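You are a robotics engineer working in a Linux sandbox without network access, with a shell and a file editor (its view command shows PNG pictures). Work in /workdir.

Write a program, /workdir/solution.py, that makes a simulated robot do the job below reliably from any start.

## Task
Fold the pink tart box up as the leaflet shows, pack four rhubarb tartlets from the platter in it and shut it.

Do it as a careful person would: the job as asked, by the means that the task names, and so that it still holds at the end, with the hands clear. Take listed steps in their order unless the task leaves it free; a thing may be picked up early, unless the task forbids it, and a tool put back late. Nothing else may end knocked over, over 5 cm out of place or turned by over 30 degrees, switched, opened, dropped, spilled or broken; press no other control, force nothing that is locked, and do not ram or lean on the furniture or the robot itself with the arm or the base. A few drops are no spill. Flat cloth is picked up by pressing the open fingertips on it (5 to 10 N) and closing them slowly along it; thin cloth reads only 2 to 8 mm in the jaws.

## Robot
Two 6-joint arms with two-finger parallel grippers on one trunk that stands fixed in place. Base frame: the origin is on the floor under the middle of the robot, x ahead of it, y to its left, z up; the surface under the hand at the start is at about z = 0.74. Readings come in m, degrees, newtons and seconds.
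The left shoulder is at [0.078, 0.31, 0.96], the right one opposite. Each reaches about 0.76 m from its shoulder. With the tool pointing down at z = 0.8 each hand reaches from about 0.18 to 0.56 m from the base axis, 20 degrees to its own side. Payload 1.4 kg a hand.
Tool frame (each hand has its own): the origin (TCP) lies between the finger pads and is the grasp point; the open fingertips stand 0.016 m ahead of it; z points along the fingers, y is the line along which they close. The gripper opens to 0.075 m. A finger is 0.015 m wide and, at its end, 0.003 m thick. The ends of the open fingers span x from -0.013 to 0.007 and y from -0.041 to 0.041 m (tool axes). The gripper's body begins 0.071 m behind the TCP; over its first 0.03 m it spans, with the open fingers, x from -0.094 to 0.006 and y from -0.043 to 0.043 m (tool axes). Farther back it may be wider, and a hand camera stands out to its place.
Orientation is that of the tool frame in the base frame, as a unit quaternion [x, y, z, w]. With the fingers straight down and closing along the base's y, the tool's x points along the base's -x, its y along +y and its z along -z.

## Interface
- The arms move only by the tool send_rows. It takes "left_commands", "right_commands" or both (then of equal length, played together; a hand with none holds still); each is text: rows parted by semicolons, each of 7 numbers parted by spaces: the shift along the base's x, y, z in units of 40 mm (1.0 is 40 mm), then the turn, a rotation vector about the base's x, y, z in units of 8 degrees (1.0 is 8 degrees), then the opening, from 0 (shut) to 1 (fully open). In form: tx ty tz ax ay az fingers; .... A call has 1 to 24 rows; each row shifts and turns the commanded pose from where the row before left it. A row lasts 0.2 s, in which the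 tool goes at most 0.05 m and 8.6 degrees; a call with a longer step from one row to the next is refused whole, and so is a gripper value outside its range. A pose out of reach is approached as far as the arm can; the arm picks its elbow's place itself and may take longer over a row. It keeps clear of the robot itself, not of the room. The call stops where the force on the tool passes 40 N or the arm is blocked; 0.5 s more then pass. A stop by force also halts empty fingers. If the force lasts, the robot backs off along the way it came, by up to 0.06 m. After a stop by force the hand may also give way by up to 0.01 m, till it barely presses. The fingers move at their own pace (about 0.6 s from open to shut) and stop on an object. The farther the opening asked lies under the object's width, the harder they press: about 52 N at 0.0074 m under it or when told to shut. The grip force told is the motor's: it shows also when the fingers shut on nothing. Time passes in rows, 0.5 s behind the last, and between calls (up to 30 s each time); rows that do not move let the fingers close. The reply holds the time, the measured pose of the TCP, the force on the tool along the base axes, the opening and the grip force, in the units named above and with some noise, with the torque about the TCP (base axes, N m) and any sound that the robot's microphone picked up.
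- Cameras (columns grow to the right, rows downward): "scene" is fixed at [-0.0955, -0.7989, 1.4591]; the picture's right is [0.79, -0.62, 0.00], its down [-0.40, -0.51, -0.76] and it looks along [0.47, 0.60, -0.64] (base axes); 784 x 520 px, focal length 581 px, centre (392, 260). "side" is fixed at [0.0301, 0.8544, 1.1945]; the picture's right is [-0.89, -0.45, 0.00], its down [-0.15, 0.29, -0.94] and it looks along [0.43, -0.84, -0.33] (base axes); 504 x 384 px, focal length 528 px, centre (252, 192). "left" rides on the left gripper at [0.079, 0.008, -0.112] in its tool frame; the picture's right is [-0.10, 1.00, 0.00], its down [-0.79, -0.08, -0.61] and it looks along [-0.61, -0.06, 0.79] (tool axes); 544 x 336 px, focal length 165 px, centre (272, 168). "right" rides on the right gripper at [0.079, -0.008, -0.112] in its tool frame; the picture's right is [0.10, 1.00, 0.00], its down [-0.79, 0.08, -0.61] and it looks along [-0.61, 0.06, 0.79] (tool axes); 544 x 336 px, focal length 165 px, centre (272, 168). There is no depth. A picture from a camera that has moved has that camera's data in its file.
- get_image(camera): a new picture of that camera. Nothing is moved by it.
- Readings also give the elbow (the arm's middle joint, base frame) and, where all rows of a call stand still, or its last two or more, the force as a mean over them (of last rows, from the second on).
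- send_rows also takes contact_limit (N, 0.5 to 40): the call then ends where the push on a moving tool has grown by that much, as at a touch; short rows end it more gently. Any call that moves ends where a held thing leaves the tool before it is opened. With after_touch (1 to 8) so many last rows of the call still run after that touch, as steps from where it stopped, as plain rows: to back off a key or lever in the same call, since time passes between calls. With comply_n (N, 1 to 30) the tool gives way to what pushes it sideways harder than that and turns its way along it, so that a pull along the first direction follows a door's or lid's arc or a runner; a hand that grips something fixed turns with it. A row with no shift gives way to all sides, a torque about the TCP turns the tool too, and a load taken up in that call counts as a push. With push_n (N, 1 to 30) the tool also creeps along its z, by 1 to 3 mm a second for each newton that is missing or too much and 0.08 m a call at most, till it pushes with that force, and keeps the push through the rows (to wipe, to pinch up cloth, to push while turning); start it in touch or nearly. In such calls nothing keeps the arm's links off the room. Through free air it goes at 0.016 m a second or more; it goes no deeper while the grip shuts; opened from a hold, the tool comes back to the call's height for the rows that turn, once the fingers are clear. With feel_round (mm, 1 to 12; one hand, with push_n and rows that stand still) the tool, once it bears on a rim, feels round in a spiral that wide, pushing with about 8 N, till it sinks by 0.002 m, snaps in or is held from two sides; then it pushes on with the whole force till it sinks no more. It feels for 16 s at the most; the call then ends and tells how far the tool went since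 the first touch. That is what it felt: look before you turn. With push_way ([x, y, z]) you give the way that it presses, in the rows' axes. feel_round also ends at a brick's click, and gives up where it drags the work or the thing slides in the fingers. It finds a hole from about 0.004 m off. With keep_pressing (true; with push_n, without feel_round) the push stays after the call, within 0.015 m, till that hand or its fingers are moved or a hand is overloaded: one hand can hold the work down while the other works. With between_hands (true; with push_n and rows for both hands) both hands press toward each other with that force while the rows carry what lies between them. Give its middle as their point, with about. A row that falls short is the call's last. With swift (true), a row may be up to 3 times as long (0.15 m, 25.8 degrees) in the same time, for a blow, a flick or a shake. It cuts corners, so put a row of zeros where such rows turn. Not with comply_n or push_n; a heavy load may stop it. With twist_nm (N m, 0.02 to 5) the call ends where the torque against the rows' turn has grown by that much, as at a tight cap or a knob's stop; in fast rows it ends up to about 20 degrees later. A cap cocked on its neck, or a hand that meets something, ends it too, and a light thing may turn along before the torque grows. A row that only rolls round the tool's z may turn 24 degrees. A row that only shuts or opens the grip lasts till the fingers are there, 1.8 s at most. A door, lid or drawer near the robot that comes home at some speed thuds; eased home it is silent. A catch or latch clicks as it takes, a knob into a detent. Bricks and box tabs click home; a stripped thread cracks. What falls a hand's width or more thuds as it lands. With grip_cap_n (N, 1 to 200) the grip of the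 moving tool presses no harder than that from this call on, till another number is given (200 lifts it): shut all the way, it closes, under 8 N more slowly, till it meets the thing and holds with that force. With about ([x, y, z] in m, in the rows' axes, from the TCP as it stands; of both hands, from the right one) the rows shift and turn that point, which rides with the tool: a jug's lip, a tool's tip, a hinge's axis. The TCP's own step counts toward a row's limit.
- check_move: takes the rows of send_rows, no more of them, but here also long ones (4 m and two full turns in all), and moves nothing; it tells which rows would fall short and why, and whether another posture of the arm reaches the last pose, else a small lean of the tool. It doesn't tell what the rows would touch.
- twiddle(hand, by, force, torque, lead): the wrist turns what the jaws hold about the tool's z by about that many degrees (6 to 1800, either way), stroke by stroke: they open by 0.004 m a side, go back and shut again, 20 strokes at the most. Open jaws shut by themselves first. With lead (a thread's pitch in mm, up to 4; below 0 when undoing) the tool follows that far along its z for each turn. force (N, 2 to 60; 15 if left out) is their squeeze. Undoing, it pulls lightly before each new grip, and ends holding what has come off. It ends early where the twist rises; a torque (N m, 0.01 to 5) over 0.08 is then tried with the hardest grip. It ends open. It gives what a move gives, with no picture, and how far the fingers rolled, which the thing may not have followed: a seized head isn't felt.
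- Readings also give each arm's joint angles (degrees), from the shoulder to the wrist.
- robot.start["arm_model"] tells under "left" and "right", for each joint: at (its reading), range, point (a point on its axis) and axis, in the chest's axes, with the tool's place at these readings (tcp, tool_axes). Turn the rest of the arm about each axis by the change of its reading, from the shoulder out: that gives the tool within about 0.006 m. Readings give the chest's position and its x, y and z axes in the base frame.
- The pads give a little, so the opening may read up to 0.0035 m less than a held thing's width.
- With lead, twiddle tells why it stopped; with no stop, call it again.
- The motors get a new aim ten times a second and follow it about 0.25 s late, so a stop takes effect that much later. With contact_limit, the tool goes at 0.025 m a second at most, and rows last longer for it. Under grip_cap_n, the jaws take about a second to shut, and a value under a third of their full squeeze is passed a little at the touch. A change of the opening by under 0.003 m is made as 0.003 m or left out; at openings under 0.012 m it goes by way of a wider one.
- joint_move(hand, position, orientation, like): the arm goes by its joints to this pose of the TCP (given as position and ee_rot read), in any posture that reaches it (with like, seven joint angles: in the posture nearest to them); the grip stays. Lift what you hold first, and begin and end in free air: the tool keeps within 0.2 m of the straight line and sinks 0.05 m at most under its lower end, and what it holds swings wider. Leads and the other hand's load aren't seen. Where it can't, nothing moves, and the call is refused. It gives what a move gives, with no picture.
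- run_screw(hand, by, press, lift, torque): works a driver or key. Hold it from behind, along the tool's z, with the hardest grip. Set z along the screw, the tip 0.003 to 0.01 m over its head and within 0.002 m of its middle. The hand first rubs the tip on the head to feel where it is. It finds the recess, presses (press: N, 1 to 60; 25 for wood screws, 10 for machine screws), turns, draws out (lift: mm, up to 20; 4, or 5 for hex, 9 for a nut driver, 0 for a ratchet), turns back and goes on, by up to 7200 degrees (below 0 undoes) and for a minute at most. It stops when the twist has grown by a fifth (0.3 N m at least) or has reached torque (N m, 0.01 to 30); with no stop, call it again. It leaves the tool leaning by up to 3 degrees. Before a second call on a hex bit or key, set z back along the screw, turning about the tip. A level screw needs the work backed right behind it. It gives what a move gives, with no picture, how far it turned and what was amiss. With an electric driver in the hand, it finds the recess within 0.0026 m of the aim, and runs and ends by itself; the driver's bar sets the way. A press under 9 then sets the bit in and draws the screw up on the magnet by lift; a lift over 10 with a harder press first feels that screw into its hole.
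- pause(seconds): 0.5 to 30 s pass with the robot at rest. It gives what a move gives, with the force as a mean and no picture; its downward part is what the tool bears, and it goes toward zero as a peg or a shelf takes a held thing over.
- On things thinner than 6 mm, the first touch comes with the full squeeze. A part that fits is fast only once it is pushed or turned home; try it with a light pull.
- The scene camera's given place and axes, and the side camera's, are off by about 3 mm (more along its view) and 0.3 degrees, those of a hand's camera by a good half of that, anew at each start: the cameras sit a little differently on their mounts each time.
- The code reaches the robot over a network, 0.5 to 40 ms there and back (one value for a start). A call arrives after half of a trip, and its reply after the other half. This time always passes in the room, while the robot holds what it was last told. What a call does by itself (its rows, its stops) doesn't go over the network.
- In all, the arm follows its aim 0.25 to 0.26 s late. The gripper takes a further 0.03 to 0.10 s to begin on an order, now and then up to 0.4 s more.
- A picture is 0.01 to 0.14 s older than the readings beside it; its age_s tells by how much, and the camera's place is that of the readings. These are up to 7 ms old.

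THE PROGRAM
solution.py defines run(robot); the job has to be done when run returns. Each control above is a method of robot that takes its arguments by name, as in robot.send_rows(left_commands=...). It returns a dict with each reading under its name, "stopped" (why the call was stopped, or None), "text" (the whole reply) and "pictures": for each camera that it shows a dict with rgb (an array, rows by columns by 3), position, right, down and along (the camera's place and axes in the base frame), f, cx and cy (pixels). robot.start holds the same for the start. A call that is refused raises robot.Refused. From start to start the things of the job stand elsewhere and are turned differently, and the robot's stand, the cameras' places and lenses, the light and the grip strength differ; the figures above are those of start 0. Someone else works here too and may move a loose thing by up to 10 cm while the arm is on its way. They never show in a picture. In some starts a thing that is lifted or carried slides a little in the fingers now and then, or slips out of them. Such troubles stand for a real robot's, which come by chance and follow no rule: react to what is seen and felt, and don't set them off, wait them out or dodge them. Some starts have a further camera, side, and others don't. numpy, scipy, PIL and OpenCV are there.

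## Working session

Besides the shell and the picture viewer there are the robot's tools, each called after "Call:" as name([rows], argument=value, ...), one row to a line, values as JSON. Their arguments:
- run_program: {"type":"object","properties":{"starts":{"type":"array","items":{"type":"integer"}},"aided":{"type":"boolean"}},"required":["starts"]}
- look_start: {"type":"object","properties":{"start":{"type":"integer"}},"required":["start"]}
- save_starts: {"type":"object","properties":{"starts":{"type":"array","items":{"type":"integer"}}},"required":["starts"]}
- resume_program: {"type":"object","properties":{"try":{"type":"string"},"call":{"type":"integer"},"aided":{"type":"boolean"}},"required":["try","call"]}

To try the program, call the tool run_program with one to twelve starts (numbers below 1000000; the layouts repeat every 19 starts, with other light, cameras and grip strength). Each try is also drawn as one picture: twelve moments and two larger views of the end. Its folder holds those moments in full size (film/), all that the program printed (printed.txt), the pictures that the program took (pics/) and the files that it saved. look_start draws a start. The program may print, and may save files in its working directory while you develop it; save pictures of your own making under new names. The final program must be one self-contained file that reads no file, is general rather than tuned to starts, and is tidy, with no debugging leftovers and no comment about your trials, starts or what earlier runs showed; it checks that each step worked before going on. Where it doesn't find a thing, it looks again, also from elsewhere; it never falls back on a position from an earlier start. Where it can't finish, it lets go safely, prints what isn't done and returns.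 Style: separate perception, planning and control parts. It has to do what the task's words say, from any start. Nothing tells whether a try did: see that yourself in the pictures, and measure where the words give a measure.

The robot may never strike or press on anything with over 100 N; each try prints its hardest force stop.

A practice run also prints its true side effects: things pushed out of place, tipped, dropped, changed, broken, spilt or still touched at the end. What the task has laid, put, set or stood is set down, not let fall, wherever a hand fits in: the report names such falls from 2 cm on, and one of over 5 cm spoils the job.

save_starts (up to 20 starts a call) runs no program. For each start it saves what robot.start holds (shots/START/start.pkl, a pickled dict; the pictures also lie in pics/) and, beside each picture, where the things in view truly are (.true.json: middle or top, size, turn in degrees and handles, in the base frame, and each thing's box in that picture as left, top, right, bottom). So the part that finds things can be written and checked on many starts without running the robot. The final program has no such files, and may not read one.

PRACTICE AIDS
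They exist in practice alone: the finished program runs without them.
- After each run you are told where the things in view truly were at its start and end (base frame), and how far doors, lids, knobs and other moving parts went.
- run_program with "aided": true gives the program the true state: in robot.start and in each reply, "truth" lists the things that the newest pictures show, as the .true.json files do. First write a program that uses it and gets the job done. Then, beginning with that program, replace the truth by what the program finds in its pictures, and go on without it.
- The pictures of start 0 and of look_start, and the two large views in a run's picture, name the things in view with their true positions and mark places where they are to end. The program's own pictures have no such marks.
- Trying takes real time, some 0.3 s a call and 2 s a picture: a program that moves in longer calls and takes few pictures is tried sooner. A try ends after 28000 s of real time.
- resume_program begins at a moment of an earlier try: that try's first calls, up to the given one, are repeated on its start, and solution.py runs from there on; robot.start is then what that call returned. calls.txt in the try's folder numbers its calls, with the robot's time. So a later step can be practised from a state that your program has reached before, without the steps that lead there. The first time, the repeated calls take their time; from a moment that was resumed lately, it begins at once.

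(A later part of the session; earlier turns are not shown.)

```bash
cd /workdir && cat src/a_geometry.py src/b_arm.py src/c_box.py
```

```text
"""Fold the pink tart box, pack four tartlets in it and shut it."""
import contextlib
import copy
import itertools
import re

import cv2
import numpy as np
from scipy.spatial.transform import Rotation


class Stuck(Exception):
    """A step cannot be done as things stand."""


# =====================================================================================
# Geometry and models
# =====================================================================================

X, Y, Z = np.eye(3)


def unit(v):
    v = np.asarray(v, float)
    return v / (np.linalg.norm(v, axis=-1, keepdims=True) + 1e-12)


def length(v):
    return np.linalg.norm(v, axis=-1)


def turn(vector):
    """Rotation matrix of a rotation vector (radians)."""
    return cv2.Rodrigues(np.asarray(vector, float))[0]


def turn_deg(axis, degrees):
    return turn(unit(axis) * np.radians(degrees))


def turn_vector(matrix):
    return Rotation.from_matrix(matrix[:3, :3]).as_rotvec()


def pose(rotation=None, position=(0, 0, 0)):
    result = np.eye(4)
    if rotation is not None:
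        result[:3, :3] = rotation
    result[:3, 3] = position
    return result


def inverse(frame):
    return pose(frame[:3, :3].T, -frame[:3, :3].T @ frame[:3, 3])


def apply(frames, points):
    """Map one point, or rows of points, by a pose or by each of a stack of poses."""
    points = np.asarray(points, float)
    if points.ndim == 1:
        return frames[..., :3, :3] @ points + frames[..., :3, 3]
    return points @ np.swapaxes(frames[..., :3, :3], -1, -2) + frames[..., None, :3, 3]


def shifted(frame, shift):
    return pose(frame[:3, :3], frame[:3, 3] + shift)


def about(point, axis, degrees):
    """The motion that turns about a line; many angles give a stack of motions."""
    (x, y, z), angle = unit(axis), np.radians(degrees)[..., None, None]
    screw = np.array([[0, -z, y, 0], [z, 0, -x, 0], [-y, x, 0, 0], [0, 0, 0, 0]])
    screw[:3, 3] = -screw[:3, :3] @ point
    return np.eye(4) + np.sin(angle) * screw + (1 - np.cos(angle)) * (screw @ screw)


def difference(a, b):
    """Shift and rotation vector that lead from pose a to pose b."""
    return np.r_[b[:3, 3] - a[:3, 3], turn_vector(b[:3, :3] @ a[:3, :3].T)]


def moved(frame, step):
    return pose(turn(step[3:]) @ frame[:3, :3], frame[:3, 3] + step[:3])


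def heading(degrees):
    return np.array([np.cos(np.radians(degrees)), np.sin(np.radians(degrees)), 0.0])


FULL_OPEN = 0.075
TIP = 0.016
TIPS, PALM = TIP * Z, np.array([-0.09, 0, -0.066])
PLATE_CENTRE, PLATE_HALF = np.array([0.035, 0, 0.835]), np.array([0.127, 0.425, 0.035])  # bears both arms


class Arm:
    """Kinematics of one arm, from the robot's own arm model. Angles are in radians."""
    JOINTS = [0, 1, 3, 4, 5, 6]
    SQUARE = np.radians([0, 0, 90, 90, 90, 0])
    STIFFNESS = np.array([80, 80, 80, 10, 10, 10.0])

    def __init__(self, model, chest):
        self.low, self.high = np.radians(model["range"])[self.JOINTS].T
        self.zero = np.radians(model["at"])[self.JOINTS]
        self.points = apply(chest, model["point"])[self.JOINTS]
        self.axes = unit(np.array(model["axis"])[self.JOINTS] @ chest[:3, :3].T)
        axes = Rotation.from_matrix(np.array(model["tool_axes"]).T).as_matrix()
        self.tool = chest @ pose(axes, model["tcp"])
        self.stand = np.eye(4)
        self.tool, self.points, self.axes = self.chain(self.SQUARE)
        self.zero = self.SQUARE
        self.wrist = np.r_[self.points[5, :2], self.points[4, 2]]

    def displaced(self, motion, offsets):
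        """This arm on a displaced stand, its joints off their readings by `offsets`."""
        arm = copy.copy(self)
        arm.stand = motion
        arm.low, arm.high = self.low + np.maximum(offsets, 0), self.high + np.minimum(offsets, 0)
        return arm

    def links(self, q):
        """Motion of each link from the square posture; q may be a stack of postures."""
        motions = [self.stand]
        for j in range(6):
            angle = np.degrees(q[..., j] - self.zero[j])
            motions.append(motions[-1] @ about(self.points[j], self.axes[j], angle))
        return motions[1:]

    def forward(self, q):
        return self.links(q)[5] @ self.tool

    def chain(self, q):
        """Tool pose, and a point and the axis of each joint."""
        links = self.links(q)
        return (links[5] @ self.tool, np.array([apply(m, p) for m, p in zip(links, self.points)]),
                np.array([m[:3, :3] @ a for m, a in zip(links, self.axes)]))

    def jacobian(self, q):
        tool, points, axes = self.chain(q)
        return tool, np.vstack([np.cross(axes, tool[:3, 3] - points).T, axes.T])

    def solve(self, tools):
        """Postures for tool poses, and the degrees left to the nearest limit (< 0: none)."""
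        motion = inverse(self.stand) @ tools @ inverse(self.tool)
        foot, shoulder, elbow, knuckle = self.points[:4]
        wrist = apply(motion, self.wrist) - foot
        azimuth = np.arctan2(wrist[..., 1], wrist[..., 0])
        m = about(foot, Z, -np.degrees(azimuth)) @ motion
        pitch = np.arctan2(m[..., 0, 2], m[..., 2, 2])
        sway = -np.arcsin(np.clip(m[..., 1, 2], -1, 1))
        roll = np.arctan2(m[..., 1, 0], m[..., 1, 1])
        upper, fore, last = length([elbow - shoulder, knuckle - elbow, self.wrist - knuckle])
        out = length(wrist[..., :2]) + last * np.sin(pitch) - (shoulder - foot)[0]
        up = wrist[..., 2] + last * np.cos(pitch) - (shoulder - foot)[2]
        span, rise = np.hypot(out, up), np.arctan2(up, out)
        first, second = (np.arccos(np.clip((a * a + span ** 2 - b * b) / (2 * a * span), -1, 1))
                         for a, b in ((upper, fore), (fore, upper)))
        lean = np.pi / 2 - rise - first
        dip = second - rise + np.arcsin((knuckle - elbow)[2] / fore)
        q = self.SQUARE + np.stack([azimuth * self.axes[0, 2], lean, dip - lean, pitch - dip,
                                    sway * self.axes[4, 0], roll * self.axes[5, 2]], -1)
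        stretch = first + second - 0.2 - 10 * np.maximum(0, span - upper - fore)
        return q, np.degrees(np.minimum(np.minimum(q - self.low, self.high - q).min(-1), stretch))

    def weight_torques(self, q):
        """Rough torque (N m) of the arm's own weight on each joint."""
        tool, points, axes = self.chain(q)
        centres = [points[0], points[1:3].mean(0), points[2:4].mean(0), points[4],
                   points[5] - 0.03 * tool[:3, 2], points[5] + 0.05 * tool[:3, 2]]
        weights = np.array([0, 14, 10, 4.5, 4, 8.0])
        levers = [weights[j:] @ (centres[j:] - points[j]) for j in range(6)]
        return (axes * np.cross(levers, -Z)).sum(1)

    def strain(self, q, force, at=TIPS):
        """How far the aim has to lie beyond a posture for a point of the tool to push with a force."""
        links = self.links(q)
        tip = apply(links[5] @ self.tool, at)
        torques = [(m[..., :3, :3] @ axis * np.cross(tip - apply(m, point), force)).sum(-1)
                   for m, point, axis in zip(links, self.points, self.axes)]
        return np.stack(torques, -1) / self.STIFFNESS

    def balls(self, q, width):
        """Centres and radii of balls that cover the arm and its gripper."""
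        links = self.links(q)
        shoulder, elbow, knuckle = self.points[1:4]
        crook, motor = elbow + (0.05, 0, 0.055), self.wrist + 0.06 * X
        parts = [(1, beads(shoulder, elbow, 0.05, 0.055, 6)),
                 (2, beads(crook, knuckle, 0.045, 0.04, 6)),
                 (3, beads(self.wrist - 0.01 * X, motor, 0.038, 0.038, 3)),
                 (3, beads(knuckle, motor + 0.03 * Z, 0.03, 0.03, 2))]
        parts = [(apply(links[j], b[:, :3]), b[:, 3]) for j, b in parts]
        parts.append((gripper_centres(links[5] @ self.tool, width), GRIPPER[:, 3]))
        return np.concatenate([c for c, _ in parts], -2), np.concatenate([r for _, r in parts])


def beads(start, end, first_radius, last_radius, count):
    return np.linspace([*start, first_radius], [*end, last_radius], count)


def gripper_balls():
    """The shut gripper as balls in the tool frame, and the finger (-1, 0, 1) of each."""
    body = np.vstack(
        [beads((-0.044, 0, -0.135), (-0.044, 0, -0.11), 0.033, 0.033, 2),
         beads((0.0, 0, -0.128), (0.055, 0, -0.123), 0.014, 0.014, 3),
         [(0.085, 0, -0.12, 0.024)]]
        + [beads((x, -0.034, -0.074), (x, 0.034, -0.074), 0.018, 0.018, 3)
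           for x in (-0.081, -0.044, -0.008)])
    finger = np.vstack(
        [beads((0.0, 0.002, 0.0145), (-0.007, 0.002, 0.0145), 0.002, 0.002, 2),
         beads((-0.001, 0.003, 0.006), (-0.004, 0.012, -0.044), 0.004, 0.012, 5),
         beads((-0.013, 0.003, 0.006), (-0.05, 0.011, -0.042), 0.004, 0.011, 5),
         [(-0.083, 0.014, -0.06, 0.013)]])
    balls = np.vstack([body, finger, finger * (1, -1, 1, 1)])
    return balls, np.repeat([0, 1, -1], [len(body), len(finger), len(finger)])


def gripper_centres(tools, width):
    return apply(tools, GRIPPER[:, :3] + np.multiply.outer(width, np.outer(FINGER_SIDE, Y / 2)))


GRIPPER, FINGER_SIDE = gripper_balls()

# The die-cut of the box. Box frame: origin in the middle of the floor panel, y toward the
# rolled front wall, z up. The "near" side is at -x, the "far" side at +x.
CARD = 0.003
WALL = 0.0505
SIDE_X, EAR_Y, END_Y = 0.0865, 0.0882, 0.0916
TOP_Y, INNER_Y, TAB_Y = 0.1418, 0.1487, 0.1965
WING_X, WING_EDGE, FLAP_Y, FLAP_EDGE = 0.0825, 0.1228, 0.3145, 0.3555


class Panel:
    """A stiff convex piece of the blank; a positive angle folds it up and inward."""

    def __init__(self, parent, pivot, outward, outline):
        self.parent = parent
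        self.pivot = np.array([*pivot, 0.0])
        self.outward = np.array([*outward, 0.0])
        self.axis = np.cross(self.outward, Z)
        outline = np.array(outline, float)
        if cv2.contourArea(outline.astype(np.float32), oriented=True) < 0:
            outline = outline[::-1]
        self.outline = np.c_[outline, np.zeros(len(outline))]
        self.edges = np.roll(self.outline, -1, 0) - self.outline
        self.normals = np.cross(unit(self.edges), Z)
        self.offsets = (self.normals * self.outline).sum(1)
        self.depth = ((self.outline - self.pivot) @ self.outward).max()

    def outside_by(self, points):
        return (points @ self.normals.T - self.offsets).max(-1)


def die_cut():
    def both(half):
        return half + [(-x, y) for x, y in reversed(half)]

    rim = SIDE_X + WALL
    panels = {
        "floor": Panel(None, (0, 0), (1, 0), both([(SIDE_X, -END_Y), (SIDE_X, END_Y)])),
        "front": Panel("floor", (0, END_Y), (0, 1), both([(SIDE_X, END_Y), (SIDE_X, TOP_Y)])),
        "top": Panel("front", (0, TOP_Y), (0, 1), both([(0.0833, TOP_Y), (0.0833, INNER_Y)])),
        "inner": Panel("top", (0, INNER_Y), (0, 1), both([(0.0833, INNER_Y), (0.0818, TAB_Y)])),
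        "back": Panel("floor", (0, -END_Y), (0, -1), both([(SIDE_X, -END_Y), (SIDE_X, -TOP_Y)])),
        "lid": Panel("back", (0, -TOP_Y), (0, -1), both([(WING_X, -TOP_Y), (WING_X, -FLAP_Y)])),
        "flap": Panel("lid", (0, -FLAP_Y), (0, -1), both([(0.0765, -FLAP_Y), (0.066, -FLAP_EDGE)])),
    }
    for name, s in (("near", -1), ("far", 1)):
        def mirrored(points):
            return [(s * x, y) for x, y in points]

        panels[name] = Panel("floor", (s * SIDE_X, 0), (s, 0), mirrored(
            [(SIDE_X, -EAR_Y), (rim, -EAR_Y), (rim, EAR_Y), (SIDE_X, EAR_Y)]))
        for end, e, tip in (("front", 1, 0.1472), ("back", -1, 0.1447)):
            panels[f"{name} {end} ear"] = Panel(name, (s * 0.112, e * EAR_Y), (0, e), mirrored(
                [(0.0888, e * EAR_Y), (0.135, e * EAR_Y), (0.135, e * (tip - 0.02)),
                 (0.1255, e * tip), (0.0888, e * tip)]))
        panels[f"{name} wing"] = Panel("lid", (s * WING_X, -0.228), (s, 0), mirrored(
            [(WING_X, -0.1465), (0.0963, -0.1548), (0.1089, -0.1687), (WING_EDGE, -0.194),
             (WING_EDGE, -0.291), (WING_X, -0.307)]))
    return panels


PANELS = die_cut()
NAMES = list(PANELS)
# The inner wall with the narrow top strip, whose two creases bend like one.
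ROLL = Panel("front", (0, TOP_Y + 0.002), (0, 1), PANELS["inner"].outline[:, :2])
LOCKED = {"near": 89, "far": 89, "front": 90, "top": 86, "inner": 93, "near front ear": 90, "far front ear": 90}


def rest_angle(degrees):
    """Where a crease comes to rest after it has been held at an angle."""
    return 0.645 * (degrees - 12)


def lineage(name):
    """The creases between a panel and the floor."""
    return [] if name == "floor" else [name] + lineage(PANELS[name].parent)


def slope_of(name, angles):
    """How far a panel with a level hinge is turned up from the table."""
    return sum(angles[n] for n in lineage(name) if PANELS[n].axis @ PANELS[name].axis > 0.5)


def panel_frames(angles):
    """For each panel, the map from the flat blank to the box frame."""
    frames = {"floor": np.eye(4)}
    for name in NAMES[1:]:
        panel = PANELS[name]
        frames[name] = frames[panel.parent] @ about(panel.pivot, panel.axis, angles.get(name, 0))
    return frames


def box_distance(points, frames, names=NAMES):
    """Distance of points (box frame) from the card."""
    result = np.inf
    for name in names:
        local = apply(inverse(frames[name]), points)
        beside = np.maximum(PANELS[name].outside_by(local), 0)
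        result = np.minimum(result, np.hypot(beside, local[..., 2]))
    return result - CARD / 2
```

```bash
cd /workdir && cat src/d_vision.py src/d_vision2.py src/d_vision3.py src/d_vision4.py
```

```text
# =====================================================================================
# Perception
# =====================================================================================

TABLE = 0.74
PINK = 0.1


def placed(x, y, yaw):
    """The pose of the box at a place on the table."""
    return pose(turn(Z * yaw), [x, y, TABLE + CARD / 2])


class Picture:
    """An image with its pinhole camera; `frame` is the camera's pose in the base frame."""

    def __init__(self, data):
        self.rgb = np.asarray(data["rgb"])
        axes = np.array([data["right"], data["down"], data["along"]], float).T
        self.frame = pose(Rotation.from_matrix(axes).as_matrix(), data["position"])
        self.focal = data["f"]
        self.centre = np.array([data["cx"], data["cy"]], float)
        smooth = cv2.GaussianBlur(self.rgb.astype(np.float32), (0, 0), 0.7)
        red, green, blue = np.moveaxis(smooth, -1, 0)
        self.grey = smooth.mean(-1)
        self.pink = (0.42 * red + 0.58 * blue - green) / (self.grey + 25)
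        self.yellow = (0.3 * red + 0.7 * green - blue) / (self.grey + 25)
        self.robot = self.card = None

    def hide(self, centres, radii, frame):
        """Note where the robot's plate, and balls round its arms, hide the scene.
        `card` is then 1 on the card, -1 off it and 0 where the robot is in the way."""
        height, width = self.grey.shape
        rays = unit(self.rays(np.stack(np.meshgrid(np.arange(1.5, width, 4), np.arange(1.5, height, 4)), -1), frame))
        offsets = centres - frame[:3, 3]
        apart = length(offsets) > radii + 0.008
        mask = (rays @ offsets[apart].T > np.sqrt(length(offsets[apart]) ** 2 - radii[apart] ** 2)).any(-1)
        ends = [(PLATE_CENTRE + sign * PLATE_HALF - frame[:3, 3]) / (rays + 1e-9) for sign in (-1, 1)]
        mask |= np.minimum(*ends).max(-1, initial=0) < np.maximum(*ends).min(-1)
        self.robot = cv2.resize(mask.astype(np.float32), (width, height))
        self.card = np.where(self.pink > PINK, 1, self.robot - 1)

    def project(self, points, frame=None):
        local = apply(inverse(self.frame if frame is None else frame), points)
        return self.centre + self.focal * local[..., :2] / np.maximum(local[..., 2:], 1e-3)

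    def rays(self, pixels, frame=None):
        local = (np.asarray(pixels) - self.centre) / self.focal
        local = np.concatenate([local, np.ones_like(local[..., :1])], -1)
        return local @ (self.frame if frame is None else frame)[:3, :3].T

    def shows(self, pixels, border=2):
        height, width = self.grey.shape
        return ((pixels >= border) & (pixels <= (width - 1 - border, height - 1 - border))).all(-1)


def sample(image, pixels):
    pixels = np.asarray(pixels, np.float32)
    grid = pixels if pixels.ndim == 3 else pixels[None]
    values = cv2.remap(image, grid, None, cv2.INTER_LINEAR, borderMode=cv2.BORDER_REPLICATE)
    return values if pixels.ndim == 3 else values[0]


def cast(frames, origin, rays):
    """Index of the first panel on each ray (-1 for none) and its depth."""
    depth, hit = np.full(len(rays), np.inf), np.full(len(rays), -1)
    for index, name in enumerate(NAMES):
        start, way = apply(inverse(frames[name]), origin), rays @ frames[name][:3, :3]
        t = (np.sign(start[2]) * CARD / 2 - start[2]) / (way[:, 2] + 1e-12)
        found = (t > 0) & (t < depth) & (PANELS[name].outside_by(start + t[:, None] * way) < 0)
        depth[found], hit[found] = t[found], index
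    return hit, depth


def rim_samples(spacing=0.005):
    """Points along the outline of each panel with their outward normals (flat blank)."""
    result = {}
    for name, panel in PANELS.items():
        points, normals = [], []
        for corner, edge, normal in zip(panel.outline, panel.edges, panel.normals):
            count = max(1, int(np.linalg.norm(edge) / spacing))
            points += [corner + edge * (i + 0.5) / count for i in range(count)]
            normals += [normal] * count
        points, normals = np.array(points), np.array(normals)
        beyond = points + 0.0003 * normals
        crease = np.any([p.outside_by(beyond) < 0 for p in PANELS.values()], 0)
        result[name] = points, normals, crease
    return result


RIMS = rim_samples()
CARRIES = np.array([[crease in lineage(name) for crease in NAMES] for name in NAMES])


class Edges:
    """The edges of the box that a camera (pose in the box frame) should see: its outline, where
    the pink ends, and the cut rims in front of other card, which show as lines without pink."""

    def __init__(self, picture, camera, angles):
        self.picture, self.camera = picture, camera
        self.frames = panel_frames(angles)
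        eye = camera[:3, 3]
        parts = []
        for index, name in enumerate(NAMES):
            frame = self.frames[name]
            points, normals, crease = RIMS[name]
            face = np.sign(apply(inverse(frame), eye)[2]) * CARD / 2 * Z
            parts.append((apply(frame, points + face), apply(frame, points - face), normals @ frame[:3, :3].T,
                          np.cross(Z, normals) @ frame[:3, :3].T, crease, np.full(len(points), index)))
        points, behind, outward, along, crease, panel = map(np.concatenate, zip(*parts))
        pixels = picture.project(points, camera)
        across = unit((picture.project(points + 1e-4 * along, camera) - pixels)[:, ::-1] * (1, -1))
        across *= np.sign(((picture.project(points + 1e-3 * outward, camera) - pixels) * across).sum(1))[:, None]
        width = ((picture.project(behind, camera) - pixels) * across).sum(1)
        depth = (points - eye) @ camera[:3, 2]
        inside, _ = cast(self.frames, eye, picture.rays(pixels - 1.5 * across, camera))
        close, close_depth = cast(self.frames, eye, picture.rays(pixels + 1.5 * across, camera))
        beyond, beyond_depth = cast(self.frames, eye, picture.rays(pixels + 5 * across, camera))
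        outline = (close < 0) & (beyond < 0)
        rim = ~crease & (width > 0.8) & (beyond >= 0) & (beyond_depth > depth)
        seen = picture.shows(pixels, 4) & (depth > 0.03) & (inside == panel)
        seen &= (close_depth > depth - 0.004) & (outline | rim)
        self.points, self.pixels, self.across = points[seen], pixels[seen], across[seen]
        self.panel, self.outline, self.width = panel[seen], outline[seen], width[seen]

    def match(self, reach):
        """How many pixels outward each edge is seen, whether it is seen, and whether it should be."""
        if len(self.pixels) == 0:
            return np.zeros(0), np.zeros(0, bool), np.zeros(0, bool)
        steps = np.arange(-reach - 3, reach + 3.01, 0.5)
        middles = self.pixels + (~self.outline * self.width / 2)[:, None] * self.across
        line = middles[:, None] + steps[:, None] * self.across[:, None]
        pink, hidden = sample(self.picture.pink, line), sample(self.picture.robot, line) > 0.5
        before, middle, after = pink[:, :-12], pink[:, 6:-6], pink[:, 12:]
        ends = (after < -0.02) | ((after < np.minimum(0.1, 0.45 * before)) & ~hidden[:, 12:])
        goes_on = (after > PINK) & ~hidden[:, 6:-6]
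        outline = self.outline[:, None]
        strength = np.where(outline, pink[:, 4:-8] - pink[:, 8:-4], 2 * (np.minimum(before, after) - middle))
        fits = (before > PINK) & np.where(outline, ends, goes_on) & self.picture.shows(line[:, 6:-6])
        score = strength * fits * (1 - 0.5 * (steps[6:-6] / reach) ** 2)
        best = np.clip(score.argmax(1), 1, score.shape[1] - 2)
        rows = np.arange(len(best))
        a, b, c = (strength[rows, best + k] for k in (-1, 0, 1))
        fine = np.clip(0.5 * (a - c) / np.minimum(a - 2 * b + c, -1e-6), -1, 1)
        return steps[6:-6][best] + 0.5 * fine, score[rows, best] > 0.04, ~hidden[:, len(steps) // 2 + 6]

    def support(self):
        """How many more edges are seen where they should be than are missing."""
        offset, found, due = self.match(2)
        found &= np.abs(offset) < 1.5
        return found.sum() - 0.5 * (due & ~found).sum()

    def slopes(self):
        """Pixels outward for a twist of the box (m, rad) and for each crease (rad)."""
        rotation = self.camera[:3, :3]
        local = (self.points - self.camera[:3, 3]) @ rotation
        gradient = np.c_[self.across, -(self.across * local[:, :2]).sum(1) / local[:, 2]]
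        gradient = (gradient * self.picture.focal / local[:, 2:]) @ rotation.T
        twist = np.c_[gradient, np.cross(self.points, gradient)]
        screws = []
        for name in NAMES:
            axis = self.frames[name][:3, :3] @ PANELS[name].axis
            screws.append(np.r_[np.cross(apply(self.frames[name], PANELS[name].pivot), axis), axis])
        return twist, twist @ np.array(screws).T * CARRIES[self.panel]


BORDERS = [np.linspace(p.outline, p.outline + p.edges, 5, endpoint=False, axis=1).reshape(-1, 3) for p in PANELS.values()]


def cover(picture, cameras, angles):
    """For some camera poses (box frame), the pink that the box would cover less the other background."""
    frames, scores = panel_frames(angles), []
    points = np.vstack([apply(frames[name], border) for name, border in zip(NAMES, BORDERS)])
    ends = np.cumsum([0] + [len(border) for border in BORDERS])
    weights = picture.card[::4, ::4]
    for camera in cameras:
        pixels = np.round(picture.project(points, camera) * 2).astype(np.int32)
        ahead = (points - camera[:3, 3]) @ camera[:3, 2] > 0.01
        mask = np.zeros(weights.shape, np.uint8)
        for a, b in zip(ends, ends[1:]):
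            if ahead[a:b].any():
                cv2.fillConvexPoly(mask, pixels[a:b][ahead[a:b]], 1, shift=3)
        scores.append(np.vdot(mask, weights))
    return np.array(scores) / ((weights > 0).sum() + 300)


SIDES = ("left", "right")


def camera_mount(side):
    """Nominal pose of a hand camera in its tool frame."""
    s = 1 if side == "left" else -1
    axes = [[-0.0974 * s, 0.9953, 0], [-0.787, -0.077 * s, -0.6121], [-0.6092, -0.0597 * s, 0.7908]]
    return pose(Rotation.from_matrix(np.array(axes).T).as_matrix(), [0.079, 0.0077 * s, -0.112])


def twist_map(axes, centre):
    """Twists about the origin for shifts along, and turns about, `axes` at `centre`."""
    return np.block([[axes, np.cross(centre, axes.T).T], [np.zeros((3, 3)), axes]])


class Tracker:
    """A Kalman filter over the box (place, creases) and the errors of arms and cameras."""
    PASSING = np.radians([0.1, 0.1, 0.1, 0.15, 0.15, 0.15])
    RESTING = np.array([0.0003, 0.002, 0.002])

    def __init__(self, arms):
        self.arms = arms
        rad = np.radians
        blocks = {"place": (0, [0.1, 0.1, 0.5]), "rest": (0, self.RESTING),
                  "creases": (0, np.full(len(NAMES), 1e-3))}
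        for side in SIDES:
            blocks[side, "foot"] = 0, [0.02, 0.006, 0.008, *rad([0.7, 0.9, 0.2])]
            blocks[side, "zero"] = 0, rad([0.5, 0.9, 0.9, 3.5, 1.5, 2.5])
            blocks[side, "play"] = -rad([0.17, 0.11, 0.05, 0.1, 0.09, 0.02]), rad([0.04] * 6)
            blocks[side, "sag"] = rad([0, 0.06, 0.04, 0.5, 0.7, 0]), rad([0.03] * 3 + [0.25] * 3)
            blocks[side, "passing"] = 0, self.PASSING
            blocks[side, "mount"] = 0, [0.0013] * 3 + [0.0025] * 3
        for camera in ("scene", "side"):
            blocks[camera, "mount"] = 0, [0.003, 0.003, 0.006] + [0.005] * 3
        self.at, mean, spread = {}, [], []
        for key, (value, sigma) in blocks.items():
            self.at[key] = np.arange(len(mean), len(mean) + len(sigma))
            mean += list(np.broadcast_to(value, len(sigma)))
            spread += list(sigma)
        self.state, self.covariance = np.array(mean, float), np.diag(np.square(spread))
        for side in SIDES:
            self.bound_tool_error(side)

    def bound_tool_error(self, side):
        """Whatever the joints' errors, the tool is read to within a centimetre or so."""
        tool, slope = self.tool(side, np.radians([0, 25, 100, 55, 90, 0]), np.zeros(6))
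        slope = (twist_map(np.eye(3), -tool[:3, 3]) @ slope)[:3]
        cross = self.covariance @ slope.T
        self.covariance -= cross @ np.linalg.solve(slope @ cross + 0.008 ** 2 * np.eye(3), cross.T)

    def __getitem__(self, key):
        return self.state[self.at[key]]

    @property
    def belief(self):
        return self.state.copy(), self.covariance.copy()

    @belief.setter
    def belief(self, value):
        self.state, self.covariance = (part.copy() for part in value)

    @property
    def box(self):
        (x, y, yaw), (z, roll, pitch) = self["place"], self["rest"]
        return pose(turn([roll, pitch, 0]) @ turn(Z * yaw), [x, y, TABLE + CARD / 2 + z])

    @property
    def angles(self):
        return dict(zip(NAMES, np.degrees(self["creases"])))

    def reset(self, index, value, sigma):
        self.state[index] = value
        self.covariance[index, :] = self.covariance[:, index] = 0
        self.covariance[index, index] = np.square(sigma)

    def expect_box(self, place=None, shift=0.003):
        """The box may have moved by about `shift`, from where it was or from `place`."""
        index = self.at["place"]
        if place is not None:
            self.state[index] = place
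        self.covariance[index, index] += np.square([shift, shift, 8 * shift])
        self.reset(self.at["rest"], 0, self.RESTING)

    def expect_crease(self, name, degrees=None, sigma=10):
        degrees = self.angles[name] if degrees is None else degrees
        self.reset(self.at["creases"][NAMES.index(name)], np.radians(degrees), np.radians(sigma))

    def expect_creases(self, angles, sigma):
        for name, degrees in angles.items():
            self.expect_crease(name, degrees, sigma)

    def doubt(self, *names):
        """These creases are being worked on and may end at any angle."""
        self.expect_creases({name: None for name in names}, 40)

    def loosen(self):
        """Handling shifts the box and bends its creases a little."""
        self.expect_box(shift=0.004)
        for name, degrees in self.angles.items():
            if name != "floor" and self.crease_sigma(name) < 5:
                self.expect_crease(name, degrees, 3 if abs(degrees) > 10 else 1)

    def crease_sigma(self, name):
        index = self.at["creases"][NAMES.index(name)]
        return np.degrees(np.sqrt(self.covariance[index, index]))

    def arm_moved(self, side, change):
        """What a picture told about an arm's passing error fades as the arm moves."""
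        index = self.at[side, "passing"]
        keep = np.exp(-np.abs(change).max() / np.radians(25))
        self.state[index] *= keep
        self.covariance[index, :] *= keep
        self.covariance[:, index] *= keep
        self.covariance[index, index] += (1 - keep ** 2) * self.PASSING ** 2

    def joint_error(self, side, q, direction):
        """True joint angles less the motors' readings."""
        return (self[side, "zero"] + self[side, "passing"] + self[side, "play"] * direction
                + self[side, "sag"] * self.arms[side].weight_torques(q))

    def arm(self, side):
        """An arm as it truly stands."""
        foot, arm = self[side, "foot"], self.arms[side]
        centre = arm.points[0]
        motion = pose(turn(foot[3:]), centre + foot[:3]) @ pose(None, -centre)
        return arm.displaced(motion, self[side, "zero"])

    def tool(self, side, q, direction):
        """A tool's true pose for motor readings, and its twist for each entry of the state."""
        arm, slope = self.arm(side), np.zeros((6, len(self.state)))
        tool, jac = arm.jacobian(q + self.joint_error(side, q, direction))
        jac = twist_map(np.eye(3), tool[:3, 3]) @ jac
        slope[:, self.at[side, "foot"]] = twist_map(np.eye(3), arm.points[0])
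        slope[:, self.at[side, "zero"]] = slope[:, self.at[side, "passing"]] = jac
        slope[:, self.at[side, "play"]] = jac * direction
        slope[:, self.at[side, "sag"]] = jac * arm.weight_torques(q)
        return tool, slope

    def camera(self, picture):
        """A picture's true camera pose, and its twist for each entry of the state."""
        name, frame, slope = picture.name, picture.frame, np.zeros((6, len(self.state)))
        if name in SIDES:
            tool, slope = self.tool(name, *picture.joints[name])
            frame = tool @ camera_mount(name)
        mount = self[name, "mount"]
        frame = frame @ pose(turn(mount[3:]), mount[:3])
        slope[:, self.at[name, "mount"]] = twist_map(frame[:3, :3], frame[:3, 3])
        return frame, slope

    def view(self, picture):
        """The camera in the box frame, and the box's apparent twist for each entry."""
        frame, slope = self.camera(picture)
        box = self.box
        own = twist_map(np.eye(3), box[:3, 3])
        slope = -slope
        slope[:, self.at["place"]], slope[:, self.at["rest"]] = own[:, [0, 1, 5]], own[:, 2:5]
        back = inverse(box)
        return back @ frame, twist_map(back[:3, :3], back[:3, 3]) @ slope

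    def update(self, pictures, reaches=(12, 8, 5, 3, 2)):
        """Fit the model's edges to the pictures. Returns the share of edges that fit."""
        prior, information = self.state.copy(), np.linalg.inv(self.covariance)
        for reach in reaches:
            parts = []
            for picture in pictures:
                camera, slope = self.view(picture)
                edges = Edges(picture, camera, self.angles)
                twist, creases = edges.slopes()
                slope = twist @ slope
                slope[:, self.at["creases"]] = creases
                parts.append((slope, *edges.match(reach)))
            slope, offset, found, due = map(np.concatenate, zip(*parts))
            step = np.zeros(len(prior))
            for scale in (2, 3, 4, 4):
                weight = found / (1 + ((offset - slope @ step) * scale / reach) ** 2) / (0.7 * reach)
                normal = information + (slope.T * weight) @ slope
                step = np.linalg.solve(
                    normal, (slope.T * weight) @ offset + information @ (prior - self.state))
            self.state = self.state + step
        self.covariance = np.linalg.inv(normal)
        found &= np.abs(offset - slope @ step) < 1.2
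        return found.sum() / ((found | due).sum() + 10)


TART_RADIUS, TART_HEIGHT, PLATTER = 0.0275, 0.023, 0.008


class Plan:
    """A grid over a level rectangle, onto which pictures are rectified."""

    def __init__(self, low, high, step):
        self.low, self.step = np.array(low[:2]), step
        axes = [np.arange(a, b, step) for a, b in zip(low[:2], high[:2])]
        self.points = np.stack(np.meshgrid(*axes), -1)

    def pixels(self, picture, frame, height):
        """Where a picture shows each grid point at a height, and whether it does."""
        points = np.dstack([self.points, np.full(self.points.shape[:2], height)])
        pixels = np.clip(picture.project(points, frame), -9, 9999)
        return pixels, picture.shows(pixels)

    def disc(self, radius, hole=-1.0):
        span = np.arange(-int(radius / self.step), int(radius / self.step) + 1) * self.step
        distance = np.hypot(*np.meshgrid(span, span))
        return ((distance <= radius) & (distance > hole)).astype(np.uint8)

    def share(self, mask, radius, hole=-1.0):
        """The share of a disc or ring round each grid point that a mask covers."""
        disc = self.disc(radius, hole)
        return cv2.filter2D(mask.astype(np.float32), -1, disc / disc.sum(), borderType=cv2.BORDER_CONSTANT)


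def find_tartlets(picture, frame, base, low=(0.1, -0.6), high=(0.8, 0.6)):
    """Middles of the bottoms of the tartlets that stand at a height: red sticks in a ring of pastry."""
    plan = Plan(low, high, 0.0015)
    pixels, shown = plan.pixels(picture, frame, base + TART_HEIGHT)
    red, green, blue = np.moveaxis(sample(picture.rgb, pixels).astype(np.float32) + 8, -1, 0)
    fruit = np.clip((red / green - 1.45) / 0.4, 0, 1) * (green - blue < 0.35 * (red - green)) * shown
    pastry = np.clip((green / blue - 1.15) / 0.4, 0, 1) * (red > green) * shown
    sticks, crust = plan.share(fruit, 0.018), plan.share(pastry, 0.0265, 0.0225)
    likely = (sticks - plan.share(fruit, 0.026, 0.022) > 0.15) & (crust > 0.45)
    score = likely * (1 + sticks + crust - 0.7 * plan.share(pastry, 0.0325, 0.0285))
    found = []
    while score.max() > 0:
        centre = plan.points.reshape(-1, 2)[score.argmax()]
        found.append([*centre, base])
        score[length(plan.points - centre) < 0.045] = 0
    return np.reshape(found, (-1, 3))


def in_box(box, point):
    return (np.abs(apply(inverse(box), point)[:2]) < (SIDE_X, END_Y)).all()


def tart_distance(points, spots):
    """Distance of points from the nearest of some tartlets."""
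    offsets = points[..., None, :] - spots
    beside = np.maximum(length(offsets[..., :2]) - TART_RADIUS, 0)
    return np.hypot(beside, np.maximum(offsets[..., 2] - TART_HEIGHT, 0)).min(-1, initial=1.0)
```

```bash
cd /workdir && cat src/d_vision5.py src/d_vision6.py src/e_plan.py
```

```text
def find_blank(views):
    """The place (x, y, yaw) at which the flat blank covers the most pink in some (picture, camera) views."""
    plan, patch = Plan((0, -0.8), (0.9, 0.6), 0.005), Plan((-0.38, -0.38), (0.381, 0.381), 0.005)
    votes = 0
    for picture, frame in views:
        pixels, shown = plan.pixels(picture, frame, TABLE + CARD)
        votes += shown * sample(picture.card, pixels) * (0.3 if picture.name in SIDES else 1)
    points = np.dstack([patch.points, np.zeros(patch.points.shape[:2])])
    blank = np.any([panel.outside_by(points) < 0 for panel in PANELS.values()], 0).astype(np.float32)
    found = []
    for yaw in range(-180, 180, 3):
        turned = cv2.warpAffine(blank, cv2.getRotationMatrix2D([len(blank) // 2] * 2, -yaw, 1), blank.shape)
        score = cv2.filter2D(votes, -1, turned, borderType=cv2.BORDER_CONSTANT)
        found.append((score.max(), *plan.points.reshape(-1, 2)[score.argmax()], np.radians(yaw)))
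    return max(found)[1:]


class Table:
    """The table's near edge, the platter, and a map of what stands beyond the box (the leaflet)."""
    PLAN = Plan((0.1, -0.7), (0.85, 0.4), 0.004)
    LEAN = 0.35

    def __init__(self):
        self.edge, self.platter = 0.0, np.zeros((0, 2))
        self.clearance = np.ones(self.PLAN.points.shape[:2])

    def survey(self, views, box):
        """Bare wood is yellower than all else; it begins with a step at the table's edge."""
        plan, standing, steps = self.PLAN, 0, 0
        x, y = np.moveaxis(plan.points, -1, 0)
        for picture, frame in views:
            pixels, shown = plan.pixels(picture, frame, TABLE)
            yellow, grey = sample(picture.yellow, pixels), sample(picture.grey, pixels)
            shown &= (sample(picture.card, pixels) < -0.99) & (grey > 0.25 * np.percentile(picture.grey, 80))
            shown = cv2.erode(shown.astype(np.uint8), plan.disc(0.009)) > 0
            if shown.any():
                wood = np.percentile(yellow[shown], 80)
                standing += shown * np.where(yellow < 0.45 * wood, 1, -1)
                step = np.clip((np.roll(yellow, -2, 1) - np.roll(yellow, 2, 1)) / wood, -0.3, 0.3)
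                steps += (step * shown).sum(0)
        self.edge = x[0, np.argmax(steps * (x[0] < box[0] - SIDE_X))]
        standing = (standing > 0) & (x > box[0] + SIDE_X) & (y < self.platter[:, 1].min(initial=1.0))
        for tartlet in self.platter:
            standing &= length(plan.points - tartlet) > 0.075
        standing = cv2.morphologyEx(standing.astype(np.uint8), cv2.MORPH_OPEN, plan.disc(0.009))
        _, labels, stats, _ = cv2.connectedComponentsWithStats(standing)
        standing *= stats[labels, cv2.CC_STAT_AREA] * plan.step ** 2 > 0.005
        self.clearance = cv2.distanceTransform(1 - standing, cv2.DIST_L2, 5) * plan.step

    def distance(self, points):
        """Distance of points from the platter and the leaflet, which leans back."""
        height = points[..., 2] - TABLE
        cells = (points[..., :2] - self.LEAN * height[..., None] * X[:2] - self.PLAN.low) / self.PLAN.step
        cells = np.clip(np.round(cells).astype(int), 0, np.array(self.clearance.shape[::-1]) - 1)
        beside = length(points[..., None, :2] - self.platter).min(-1, initial=1.0) - 0.058
        return np.minimum(np.hypot(self.clearance[cells[..., 1], cells[..., 0]], np.maximum(height - 0.28, 0)),
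                          np.hypot(np.maximum(beside, 0), np.maximum(height - PLATTER - TART_HEIGHT, 0)))

    def support(self, points):
        return points[..., 0] - self.edge


class Eyes:
    """Takes pictures and keeps the estimates of the box up to date."""
    GOOD = 0.55  # the share of edges that fit when the box is seen well

    def __init__(self, rig):
        self.rig, self.tracker = rig, rig.tracker
        self.fixed = [name for name in ("scene", "side") if name in rig.robot.start["pictures"]]

    def pictures(self, names):
        return [self.rig.picture(name) for name in names]

    def views(self, pictures):
        return [(picture, self.tracker.camera(picture)[0]) for picture in pictures]

    def find_blank(self, pictures):
        """Find the flat blank with the fixed cameras, whose places are well known."""
        self.tracker.expect_box(find_blank(self.views(pictures)), 0.02)
        return self.tracker.update([p for p in pictures if p.name in self.fixed]) > self.GOOD

    def calibrate(self, picture):
        """A first fit for a hand's camera, which may look some degrees off its reading."""
        tracker, prior = self.tracker, self.tracker.belief
        wrist = tracker.at[picture.name, "zero"][3:]
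        guesses = np.radians(list(itertools.product(np.arange(-8, 8.1), (-3, -1.5, 0, 1.5, 3), (-4, 0, 4))))
        cameras = []
        for guess in guesses:
            tracker.state[wrist] = guess
            cameras.append(tracker.view(picture)[0])
        tracker.state[wrist] = guesses[cover(picture, cameras, tracker.angles).argmax()]
        if tracker.update([picture], (20, 14, 9, 6, 4, 3, 2)) > self.GOOD:
            return True
        tracker.belief = prior
        return False

    def fit(self, pictures):
        """Fit the box to pictures, trying all angles for the creases in doubt. Returns how well it fits."""
        tracker, prior = self.tracker, self.tracker.belief
        doubtful = [name for name in NAMES[1:] if tracker.crease_sigma(name) > 5]
        tracker.expect_creases({name: None for name in doubtful}, 6)
        share = tracker.update(pictures)
        angles, cameras = tracker.angles, [tracker.view(picture)[0] for picture in pictures]
        better = {}
        for name in doubtful:
            trials = [angles[name], *np.arange(-12, 125, 4.0)]
            support = [sum(Edges(picture, camera, {**angles, **better, name: degrees}).support()
                           for picture, camera in zip(pictures, cameras)) for degrees in trials]
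            if max(support) > support[0] + 8:
                better[name] = trials[np.argmax(support)]
        if better:
            tracker.belief = prior
            tracker.expect_creases({**{name: angles[name] for name in doubtful}, **better}, 3)
            share = tracker.update(pictures)
        return share

    def search(self, pictures):
        """Places near the last known one at which the box covers the pink best, best first."""
        tracker = self.tracker
        shifts = np.arange(-0.12, 0.121, 0.015)
        places = tracker["place"] + np.array(list(itertools.product(shifts, shifts, np.radians(range(-32, 33, 8)))))
        backs = np.array([inverse(placed(*place)) for place in places])
        scores = sum(cover(picture, backs @ frame, tracker.angles) for picture, frame in self.views(pictures))
        for _ in range(4):
            best = places[scores.argmax()]
            scores[length((places - best) * (1, 1, 0.12)) < 0.022] = -np.inf
            yield best

    def look(self, *names):
        """See the box with some cameras, or else with all, wherever it has got to."""
        tracker = self.tracker
        tracker.loosen()
        prior, pictures = tracker.belief, self.pictures(names)
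        if self.fit(pictures) > self.GOOD:
            return
        pictures += self.pictures([name for name in (*SIDES, *self.fixed) if name not in names])
        results = []
        for place in itertools.chain([None], self.search(pictures)):
            tracker.belief = prior
            tracker.expect_box(place, 0.008)
            results.append((self.fit(pictures), tracker.belief))
            if results[-1][0] > self.GOOD:
                break
        share, tracker.belief = max(results, key=lambda result: result[0])
        if share < 0.4:
            tracker.belief = prior
            raise Stuck("the box is not seen clearly")

    def tartlets_near(self, name, near, span=0.15):
        """The tartlets that a new picture shows round a spot, nearest first."""
        found = find_tartlets(*self.views(self.pictures([name]))[0], near[2], near - span, near + span)
        return found[np.argsort(length(found - near))]

    def tartlets(self, pictures):
        """The tartlets outside the box on which at least two pictures agree, the best seen first."""
        seen = np.array([tartlet for view in self.views(pictures) for tartlet in find_tartlets(*view, TABLE + PLATTER)
                         if not in_box(self.tracker.box, tartlet)])
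        found = []
        while len(seen):
            same = length(seen[:, None] - seen) < 0.018
            group = same[same.sum(1).argmax()]
            if group.sum() < 2:
                break
            found.append(np.median(seen[group], 0))
            seen = seen[length(seen - found[-1]) > 0.045]
        return np.reshape(found, (-1, 3))


# =====================================================================================
# Planning
# =====================================================================================

DOWN = np.diag([-1.0, 1.0, -1.0])
FINGER_BALLS = np.count_nonzero(FINGER_SIDE)


def joint_path(arm, start, end, speed=1.0):
    """A smooth line in joint space, one posture a row."""
    frames = arm.forward(np.linspace(start, end, 6))
    steps = np.array([difference(a, b) for a, b in zip(frames, frames[1:])])
    rows = 5 * max(length(steps[:, :3]).max() / 0.04, length(steps[:, 3:]).max() / 0.13) / speed
    pace = np.cumsum([0.5] + [1.0] * int(rows) + [0.5, 0.2])
    return [start + (end - start) * t for t in pace / pace[-1]]


def line(start, end, step=0.01, degrees=6.0):
    """Tool poses on a straight line, without the first."""
    change = difference(start, end)
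    count = 1 + int(max(length(change[:3]) / step, np.degrees(length(change[3:])) / degrees))
    return [moved(start, change * (i + 1) / count) for i in range(count)]


def tool_at(rotation, point, on_tool=(-0.0035, 0, TIP)):
    """The tool pose that puts a point of the tool on a point in space."""
    return pose(rotation, np.asarray(point) - rotation @ np.asarray(on_tool, float))


def backed(tool, distance):
    return shifted(tool, -distance * tool[:3, 2])


def upright_tool(closing):
    """Rotation of a tool that points down and closes along a level direction."""
    return np.array([np.cross(closing, -Z), closing, -Z]).T


def leaning(yaw, lean):
    """Rotation of a tool that points `lean` degrees off straight down, toward a heading."""
    return turn_deg(Z, yaw) @ DOWN @ turn_deg(Y, -lean)


def fingertip(rotation, width=0.0, toward=Z):
    """In the tool frame, the lower corner of the end of the finger on one side."""
    return np.array([-0.0035 - 0.0055 * np.clip(10 * rotation[2, 0], -1, 1),
                     np.sign(rotation[:, 1] @ toward) * width / 2, TIP])


class Stroke:
    """One way to do a step: the poses (box frame) that a hand has to reach."""
    kind, steadied = "grip", None

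    def __init__(self, side, cost=0.0, touches=(), **details):
        self.side, self.cost, self.touches = side, cost, list(touches)
        self.__dict__.update(details)

    def through(self, tools, width=FULL_OPEN, push=0.0):
        """Set the poses, with the opening and the downward push at each."""
        self.tools = np.array(tools)
        self.width, self.push = (np.broadcast_to(value, len(self.tools)) for value in (width, push))
        return self

    def is_like(self, other):
        return self.side == other.side and np.allclose(self.tools[-1], other.tools[-1], atol=0.1)


class Step:
    """The strokes that can do a step, and those with which the other hand can steady the box."""

    def __init__(self, angles, strokes, holders=None):
        self.strokes = clear_of_card(strokes, angles)
        self.holders = holders and clear_of_card(holders, angles)


def clear_of_card(strokes, angles):
    """The strokes in which the gripper meets no standing panel but those it is meant to."""
    frames = panel_frames(angles)
    standing = [n for n in NAMES if apply(frames[n], PANELS[n].outline)[:, 2].max() > 0.01]

    def clear(stroke):
        names = [n for n in standing if n not in stroke.touches]
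        centres = gripper_centres(stroke.tools, stroke.width)
        return np.min(box_distance(centres, frames, names) - GRIPPER[:, 3]) > 0

    return [stroke for stroke in strokes if clear(stroke)]


def gap(balls, others):
    """Least distance between two sets of balls; the first may be a stack of sets."""
    (centres, radii), (other_centres, other_radii) = balls, others
    squares = ((centres ** 2).sum(-1)[..., None] + (other_centres ** 2).sum(-1)
               - 2 * centres @ other_centres.T)
    return (np.sqrt(np.abs(squares)) - radii[:, None] - other_radii).min((-1, -2))


def merged(centres, radii):
    return centres.reshape(-1, 3), np.resize(radii, centres.size // 3)


class Planner:
    """Chooses strokes, places for the box and free paths. Room below 0 is too little."""
    PLACES = np.array(list(itertools.product(
        np.arange(0.28, 0.47, 0.02), np.arange(-0.36, -0.03, 0.02), np.radians(np.arange(-42, 31, 6)))))
    BORNE = np.array([(x, y, 0) for x in (-0.06, 0.06) for y in (0.08, -0.2)])
    SPARE = 0.35

    def __init__(self, tracker, table):
        self.tracker, self.table = tracker, table
        self.random = np.random.default_rng(0)
        self.failed = []

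    def bodies(self, side, q, width):
        """An arm as balls: where it truly is, and where the robot's own keep-out takes it to be."""
        tracker = self.tracker
        return (tracker.arm(side).balls(q, width),
                tracker.arms[side].balls(q - tracker[side, "zero"], width))

    def room(self, side, q, width, beside=None, aim=False, picking=False):
        """Spare distance of an arm from the robot, the table and what stands on it."""
        true, read = self.bodies(side, q, width)
        centres, radii = read[0][..., 3:, :], read[1][3:]
        plate = length(np.maximum(np.abs(centres - PLATE_CENTRE) - PLATE_HALF, 0)) - 0.02
        rooms = [(np.minimum(plate, length(centres[..., :2]) - 0.06) - radii).min(-1)]
        if beside is not None:
            rooms.append(gap(read, beside[1]) - 0.008)
        if not aim:
            centres, radii = true
            rooms.append((self.table.distance(centres) - 0.01 - radii)[..., :-FINGER_BALLS if picking else None].min(-1))
            rooms.append((centres[..., 2] - radii)[..., :-FINGER_BALLS].min(-1) - TABLE - CARD)
            if beside is not None:
                rooms.append(gap(true, beside[0]) - 0.004)
        return np.min(rooms, 0)

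    def aims(self, stroke, q):
        """The aims that give a stroke's push in its postures."""
        return q + self.tracker.arm(stroke.side).strain(q, -np.outer(stroke.push, Z))

    def rate(self, stroke, boxes, beside=None):
        """How comfortable (up to 1) a stroke is with the box at each of some poses."""
        q, margin = self.tracker.arm(stroke.side).solve(boxes[:, None] @ stroke.tools)
        score = np.minimum((margin.min(1) - 2) / 8, 1)
        score[np.abs(np.diff(q, axis=1)).max((1, 2), initial=0) > 2] = -9
        fit = score > 0
        if fit.any():
            q = q[fit]
            room = self.room(stroke.side, q, stroke.width, beside, picking=stroke.kind == "pick")
            if stroke.push.any():
                room = np.minimum(
                    room, self.room(stroke.side, self.aims(stroke, q), stroke.width, beside, True))
            score[fit] = np.minimum(score[fit], room.min(1) / 0.015)
        return score

    def obstacle(self, side, q, aims, width):
        """An arm in some postures as one obstacle for the other."""
        return (merged(*self.bodies(side, q, width)[0]),
                merged(*self.bodies(side, np.array([q, aims]), width)[1]))

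    def standing(self, hand):
        return self.obstacle(hand.side, hand.q, hand.q + hand.aim - hand.motors, hand.width)

    def sweep(self, stroke, box):
        q = self.tracker.arm(stroke.side).solve(box @ stroke.tools)[0]
        part = slice(stroke.steadied)
        return self.obstacle(stroke.side, q[part], self.aims(stroke, q)[part], stroke.width[part])

    def ranked(self, strokes, box, beside=None, spare=0.0):
        """The possible strokes, best first; those that have failed count as worse."""
        rates = {stroke: self.rate(stroke, box[None], beside)[0] for stroke in strokes}
        return sorted((stroke for stroke in strokes if rates[stroke] > spare),
                      key=lambda s: s.cost - rates[s] + 0.3 * sum(map(s.is_like, self.failed)))

    def choose(self, step, box, spare=0.0):
        """The best stroke of a step and its holder, or None."""
        strokes = self.ranked(step.strokes, box, spare=spare)
        if step.holders is None:
            return (strokes[0], None) if strokes else None
        holders = self.ranked(step.holders, box, spare=spare)
        for stroke in strokes[:10]:
            others = [holder for holder in holders if holder.side != stroke.side]
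            for holder in self.ranked(others, box, self.sweep(stroke, box), spare):
                return stroke, holder
        return None

    def free_places(self):
        """The places (x, y, yaw) to which the box can slide, and what is bad about each."""
        now, frames = self.tracker["place"], panel_frames(self.tracker.angles)
        rim = np.vstack([apply(frames[name], RIMS[name][0][::6]) for name in NAMES])
        places = np.vstack([now, self.PLACES])
        ways = np.array([[placed(*p) for p in np.linspace(now, place, 6)] for place in places])
        clear = self.table.distance(apply(ways, rim)).min(-1)
        borne = self.table.support(apply(ways[:, -1], self.BORNE)).min(-1)
        free = (clear.min(1) >= min(clear[0, 0], 0.015) - 0.003) & (clear[:, -1] > 0.015) & (borne > -0.04)
        free[0] = True
        cost = length((places - now) * (1, 1, 0.2)) - 25 * np.minimum(borne, 0)
        cost[1:] += 0.3
        return places[free], cost[free]

    def best_place(self, steps):
        """A pose of the box that suits the first step and, if it can, those that follow."""
        places, cost = self.free_places()
        boxes = np.array([placed(*place) for place in places])
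        gains, parts = [], []
        for k, step in enumerate(steps):
            groups = [step.strokes, step.holders or []]
            rates = [np.reshape([self.rate(s, boxes) for s in group], (-1, len(boxes))) for group in groups]
            gain = np.zeros(len(boxes))
            for stroke, rate in zip(step.strokes, rates[0]):
                others = [holder.side != stroke.side for holder in groups[1]]
                if step.holders is not None:
                    rate = np.minimum(rate, rates[1][others].max(0, initial=0))
                gain = np.maximum(gain, (rate > self.SPARE) * (2 + rate - stroke.cost))
            gains.append((gain + 20 * (gain > 0) * (k == 0)) * 0.8 ** k)
            parts.append([list(zip(group, rate)) for group, rate in zip(groups, rates)])
        gains, checked = np.array(gains), set()
        while True:
            score = (gains * np.cumprod(gains > 0, 0)).sum(0) - cost
            best = score.argmax()
            if gains[0, best] == 0:
                raise Stuck("there is no place on the table where the hands can do it")
            if best in checked:
                return boxes[best]
            checked.add(best)
            for k, step in enumerate(steps):
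                if step.holders is not None and gains[:k + 1, best].all():
                    part = copy.copy(step)
                    part.strokes, part.holders = (
                        [s for s, rate in group if rate[best] > self.SPARE] for group in parts[k])
                    if not self.choose(part, boxes[best], self.SPARE):
                        gains[k] *= np.minimum(1, 0.9 + 2 * length((places - places[best]) * (1, 0.5, 0.15)))
                        gains[k, best] = 0

    def transfer(self, picks, step):
        """The best pair of strokes that takes a tartlet up and sets it down in the box, or None."""
        box = self.tracker.box
        for place in self.ranked(step.strokes, box, spare=0.1):
            same = [pick for pick in picks if (pick.side, pick.lean) == (place.side, place.lean)]
            for pick in sorted(same, key=lambda pick: abs(pick.yaw - place.yaw))[:6]:
                way = Stroke(pick.side, kind="pick").through(line(pick.tools[0], place.tools[0], 0.05, 15))
                if self.rate(way, box[None])[0] > 0:
                    return pick, place
        return None

    def route(self, side, start, end, width, beside):
        """Postures to go by, on a way that keeps clear of everything."""
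        arm, to_box, frames = self.tracker.arm(side), inverse(self.tracker.box), panel_frames(self.tracker.angles)

        def room(q):
            centres, radii = arm.balls(q, width)
            card = (box_distance(apply(to_box, centres), frames) - radii).min(-1)
            low = (centres[..., 2] - radii).min(-1) - TABLE
            return np.min([self.room(side, q, width, beside) + 0.015, card, low], 0)

        def lack(q):
            """The most by which a path is short of its due room, which grows away from both ends."""
            tips, rooms = apply(arm.forward(q), TIPS), room(q)
            due = np.minimum(*(rooms[k] - 0.003 + 0.2 * length(tips - tips[k]) for k in (0, -1)))
            return (np.minimum(due, 0.025) - rooms).max(0), rooms

        least, best = lack(np.linspace(start, end, 40))[0], [end]
        for spread in (0.15, 0.3, 0.5, 0.8):
            if least <= 0:
                break
            offsets = spread * (self.random.normal(size=(60, 1, 6)) * 0.6 + (0, -0.6, -0.3, 0.5, 0, 0))
            offsets = offsets + 0.25 * spread * self.random.normal(size=(60, 2, 6))
            vias = np.clip(np.linspace(start, end, 7)[[1, 5]] + offsets, arm.low + 0.1, arm.high - 0.1)
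            legs = [(start, vias[:, 0]), (vias[:, 0], vias[:, 1]), (vias[:, 1], end)]
            q = np.concatenate([np.linspace(a, b, n) for (a, b), n in zip(legs, (10, 20, 10))])
            lacks, rooms = lack(q)
            lacks = np.maximum(lacks, 0) + (np.abs(arm.solve(arm.forward(q))[0] - q).max((0, 2)) > 0.05)
            k = (20 * np.minimum(rooms, 0.04).mean(0) - 0.3 * length(offsets[:, 0]) - 1000 * lacks).argmax()
            if lacks[k] < least:
                least, best = lacks[k], [*vias[k], end]
        if least > 0.015:
            raise Stuck("there is no free way for the arm")
        return best
```

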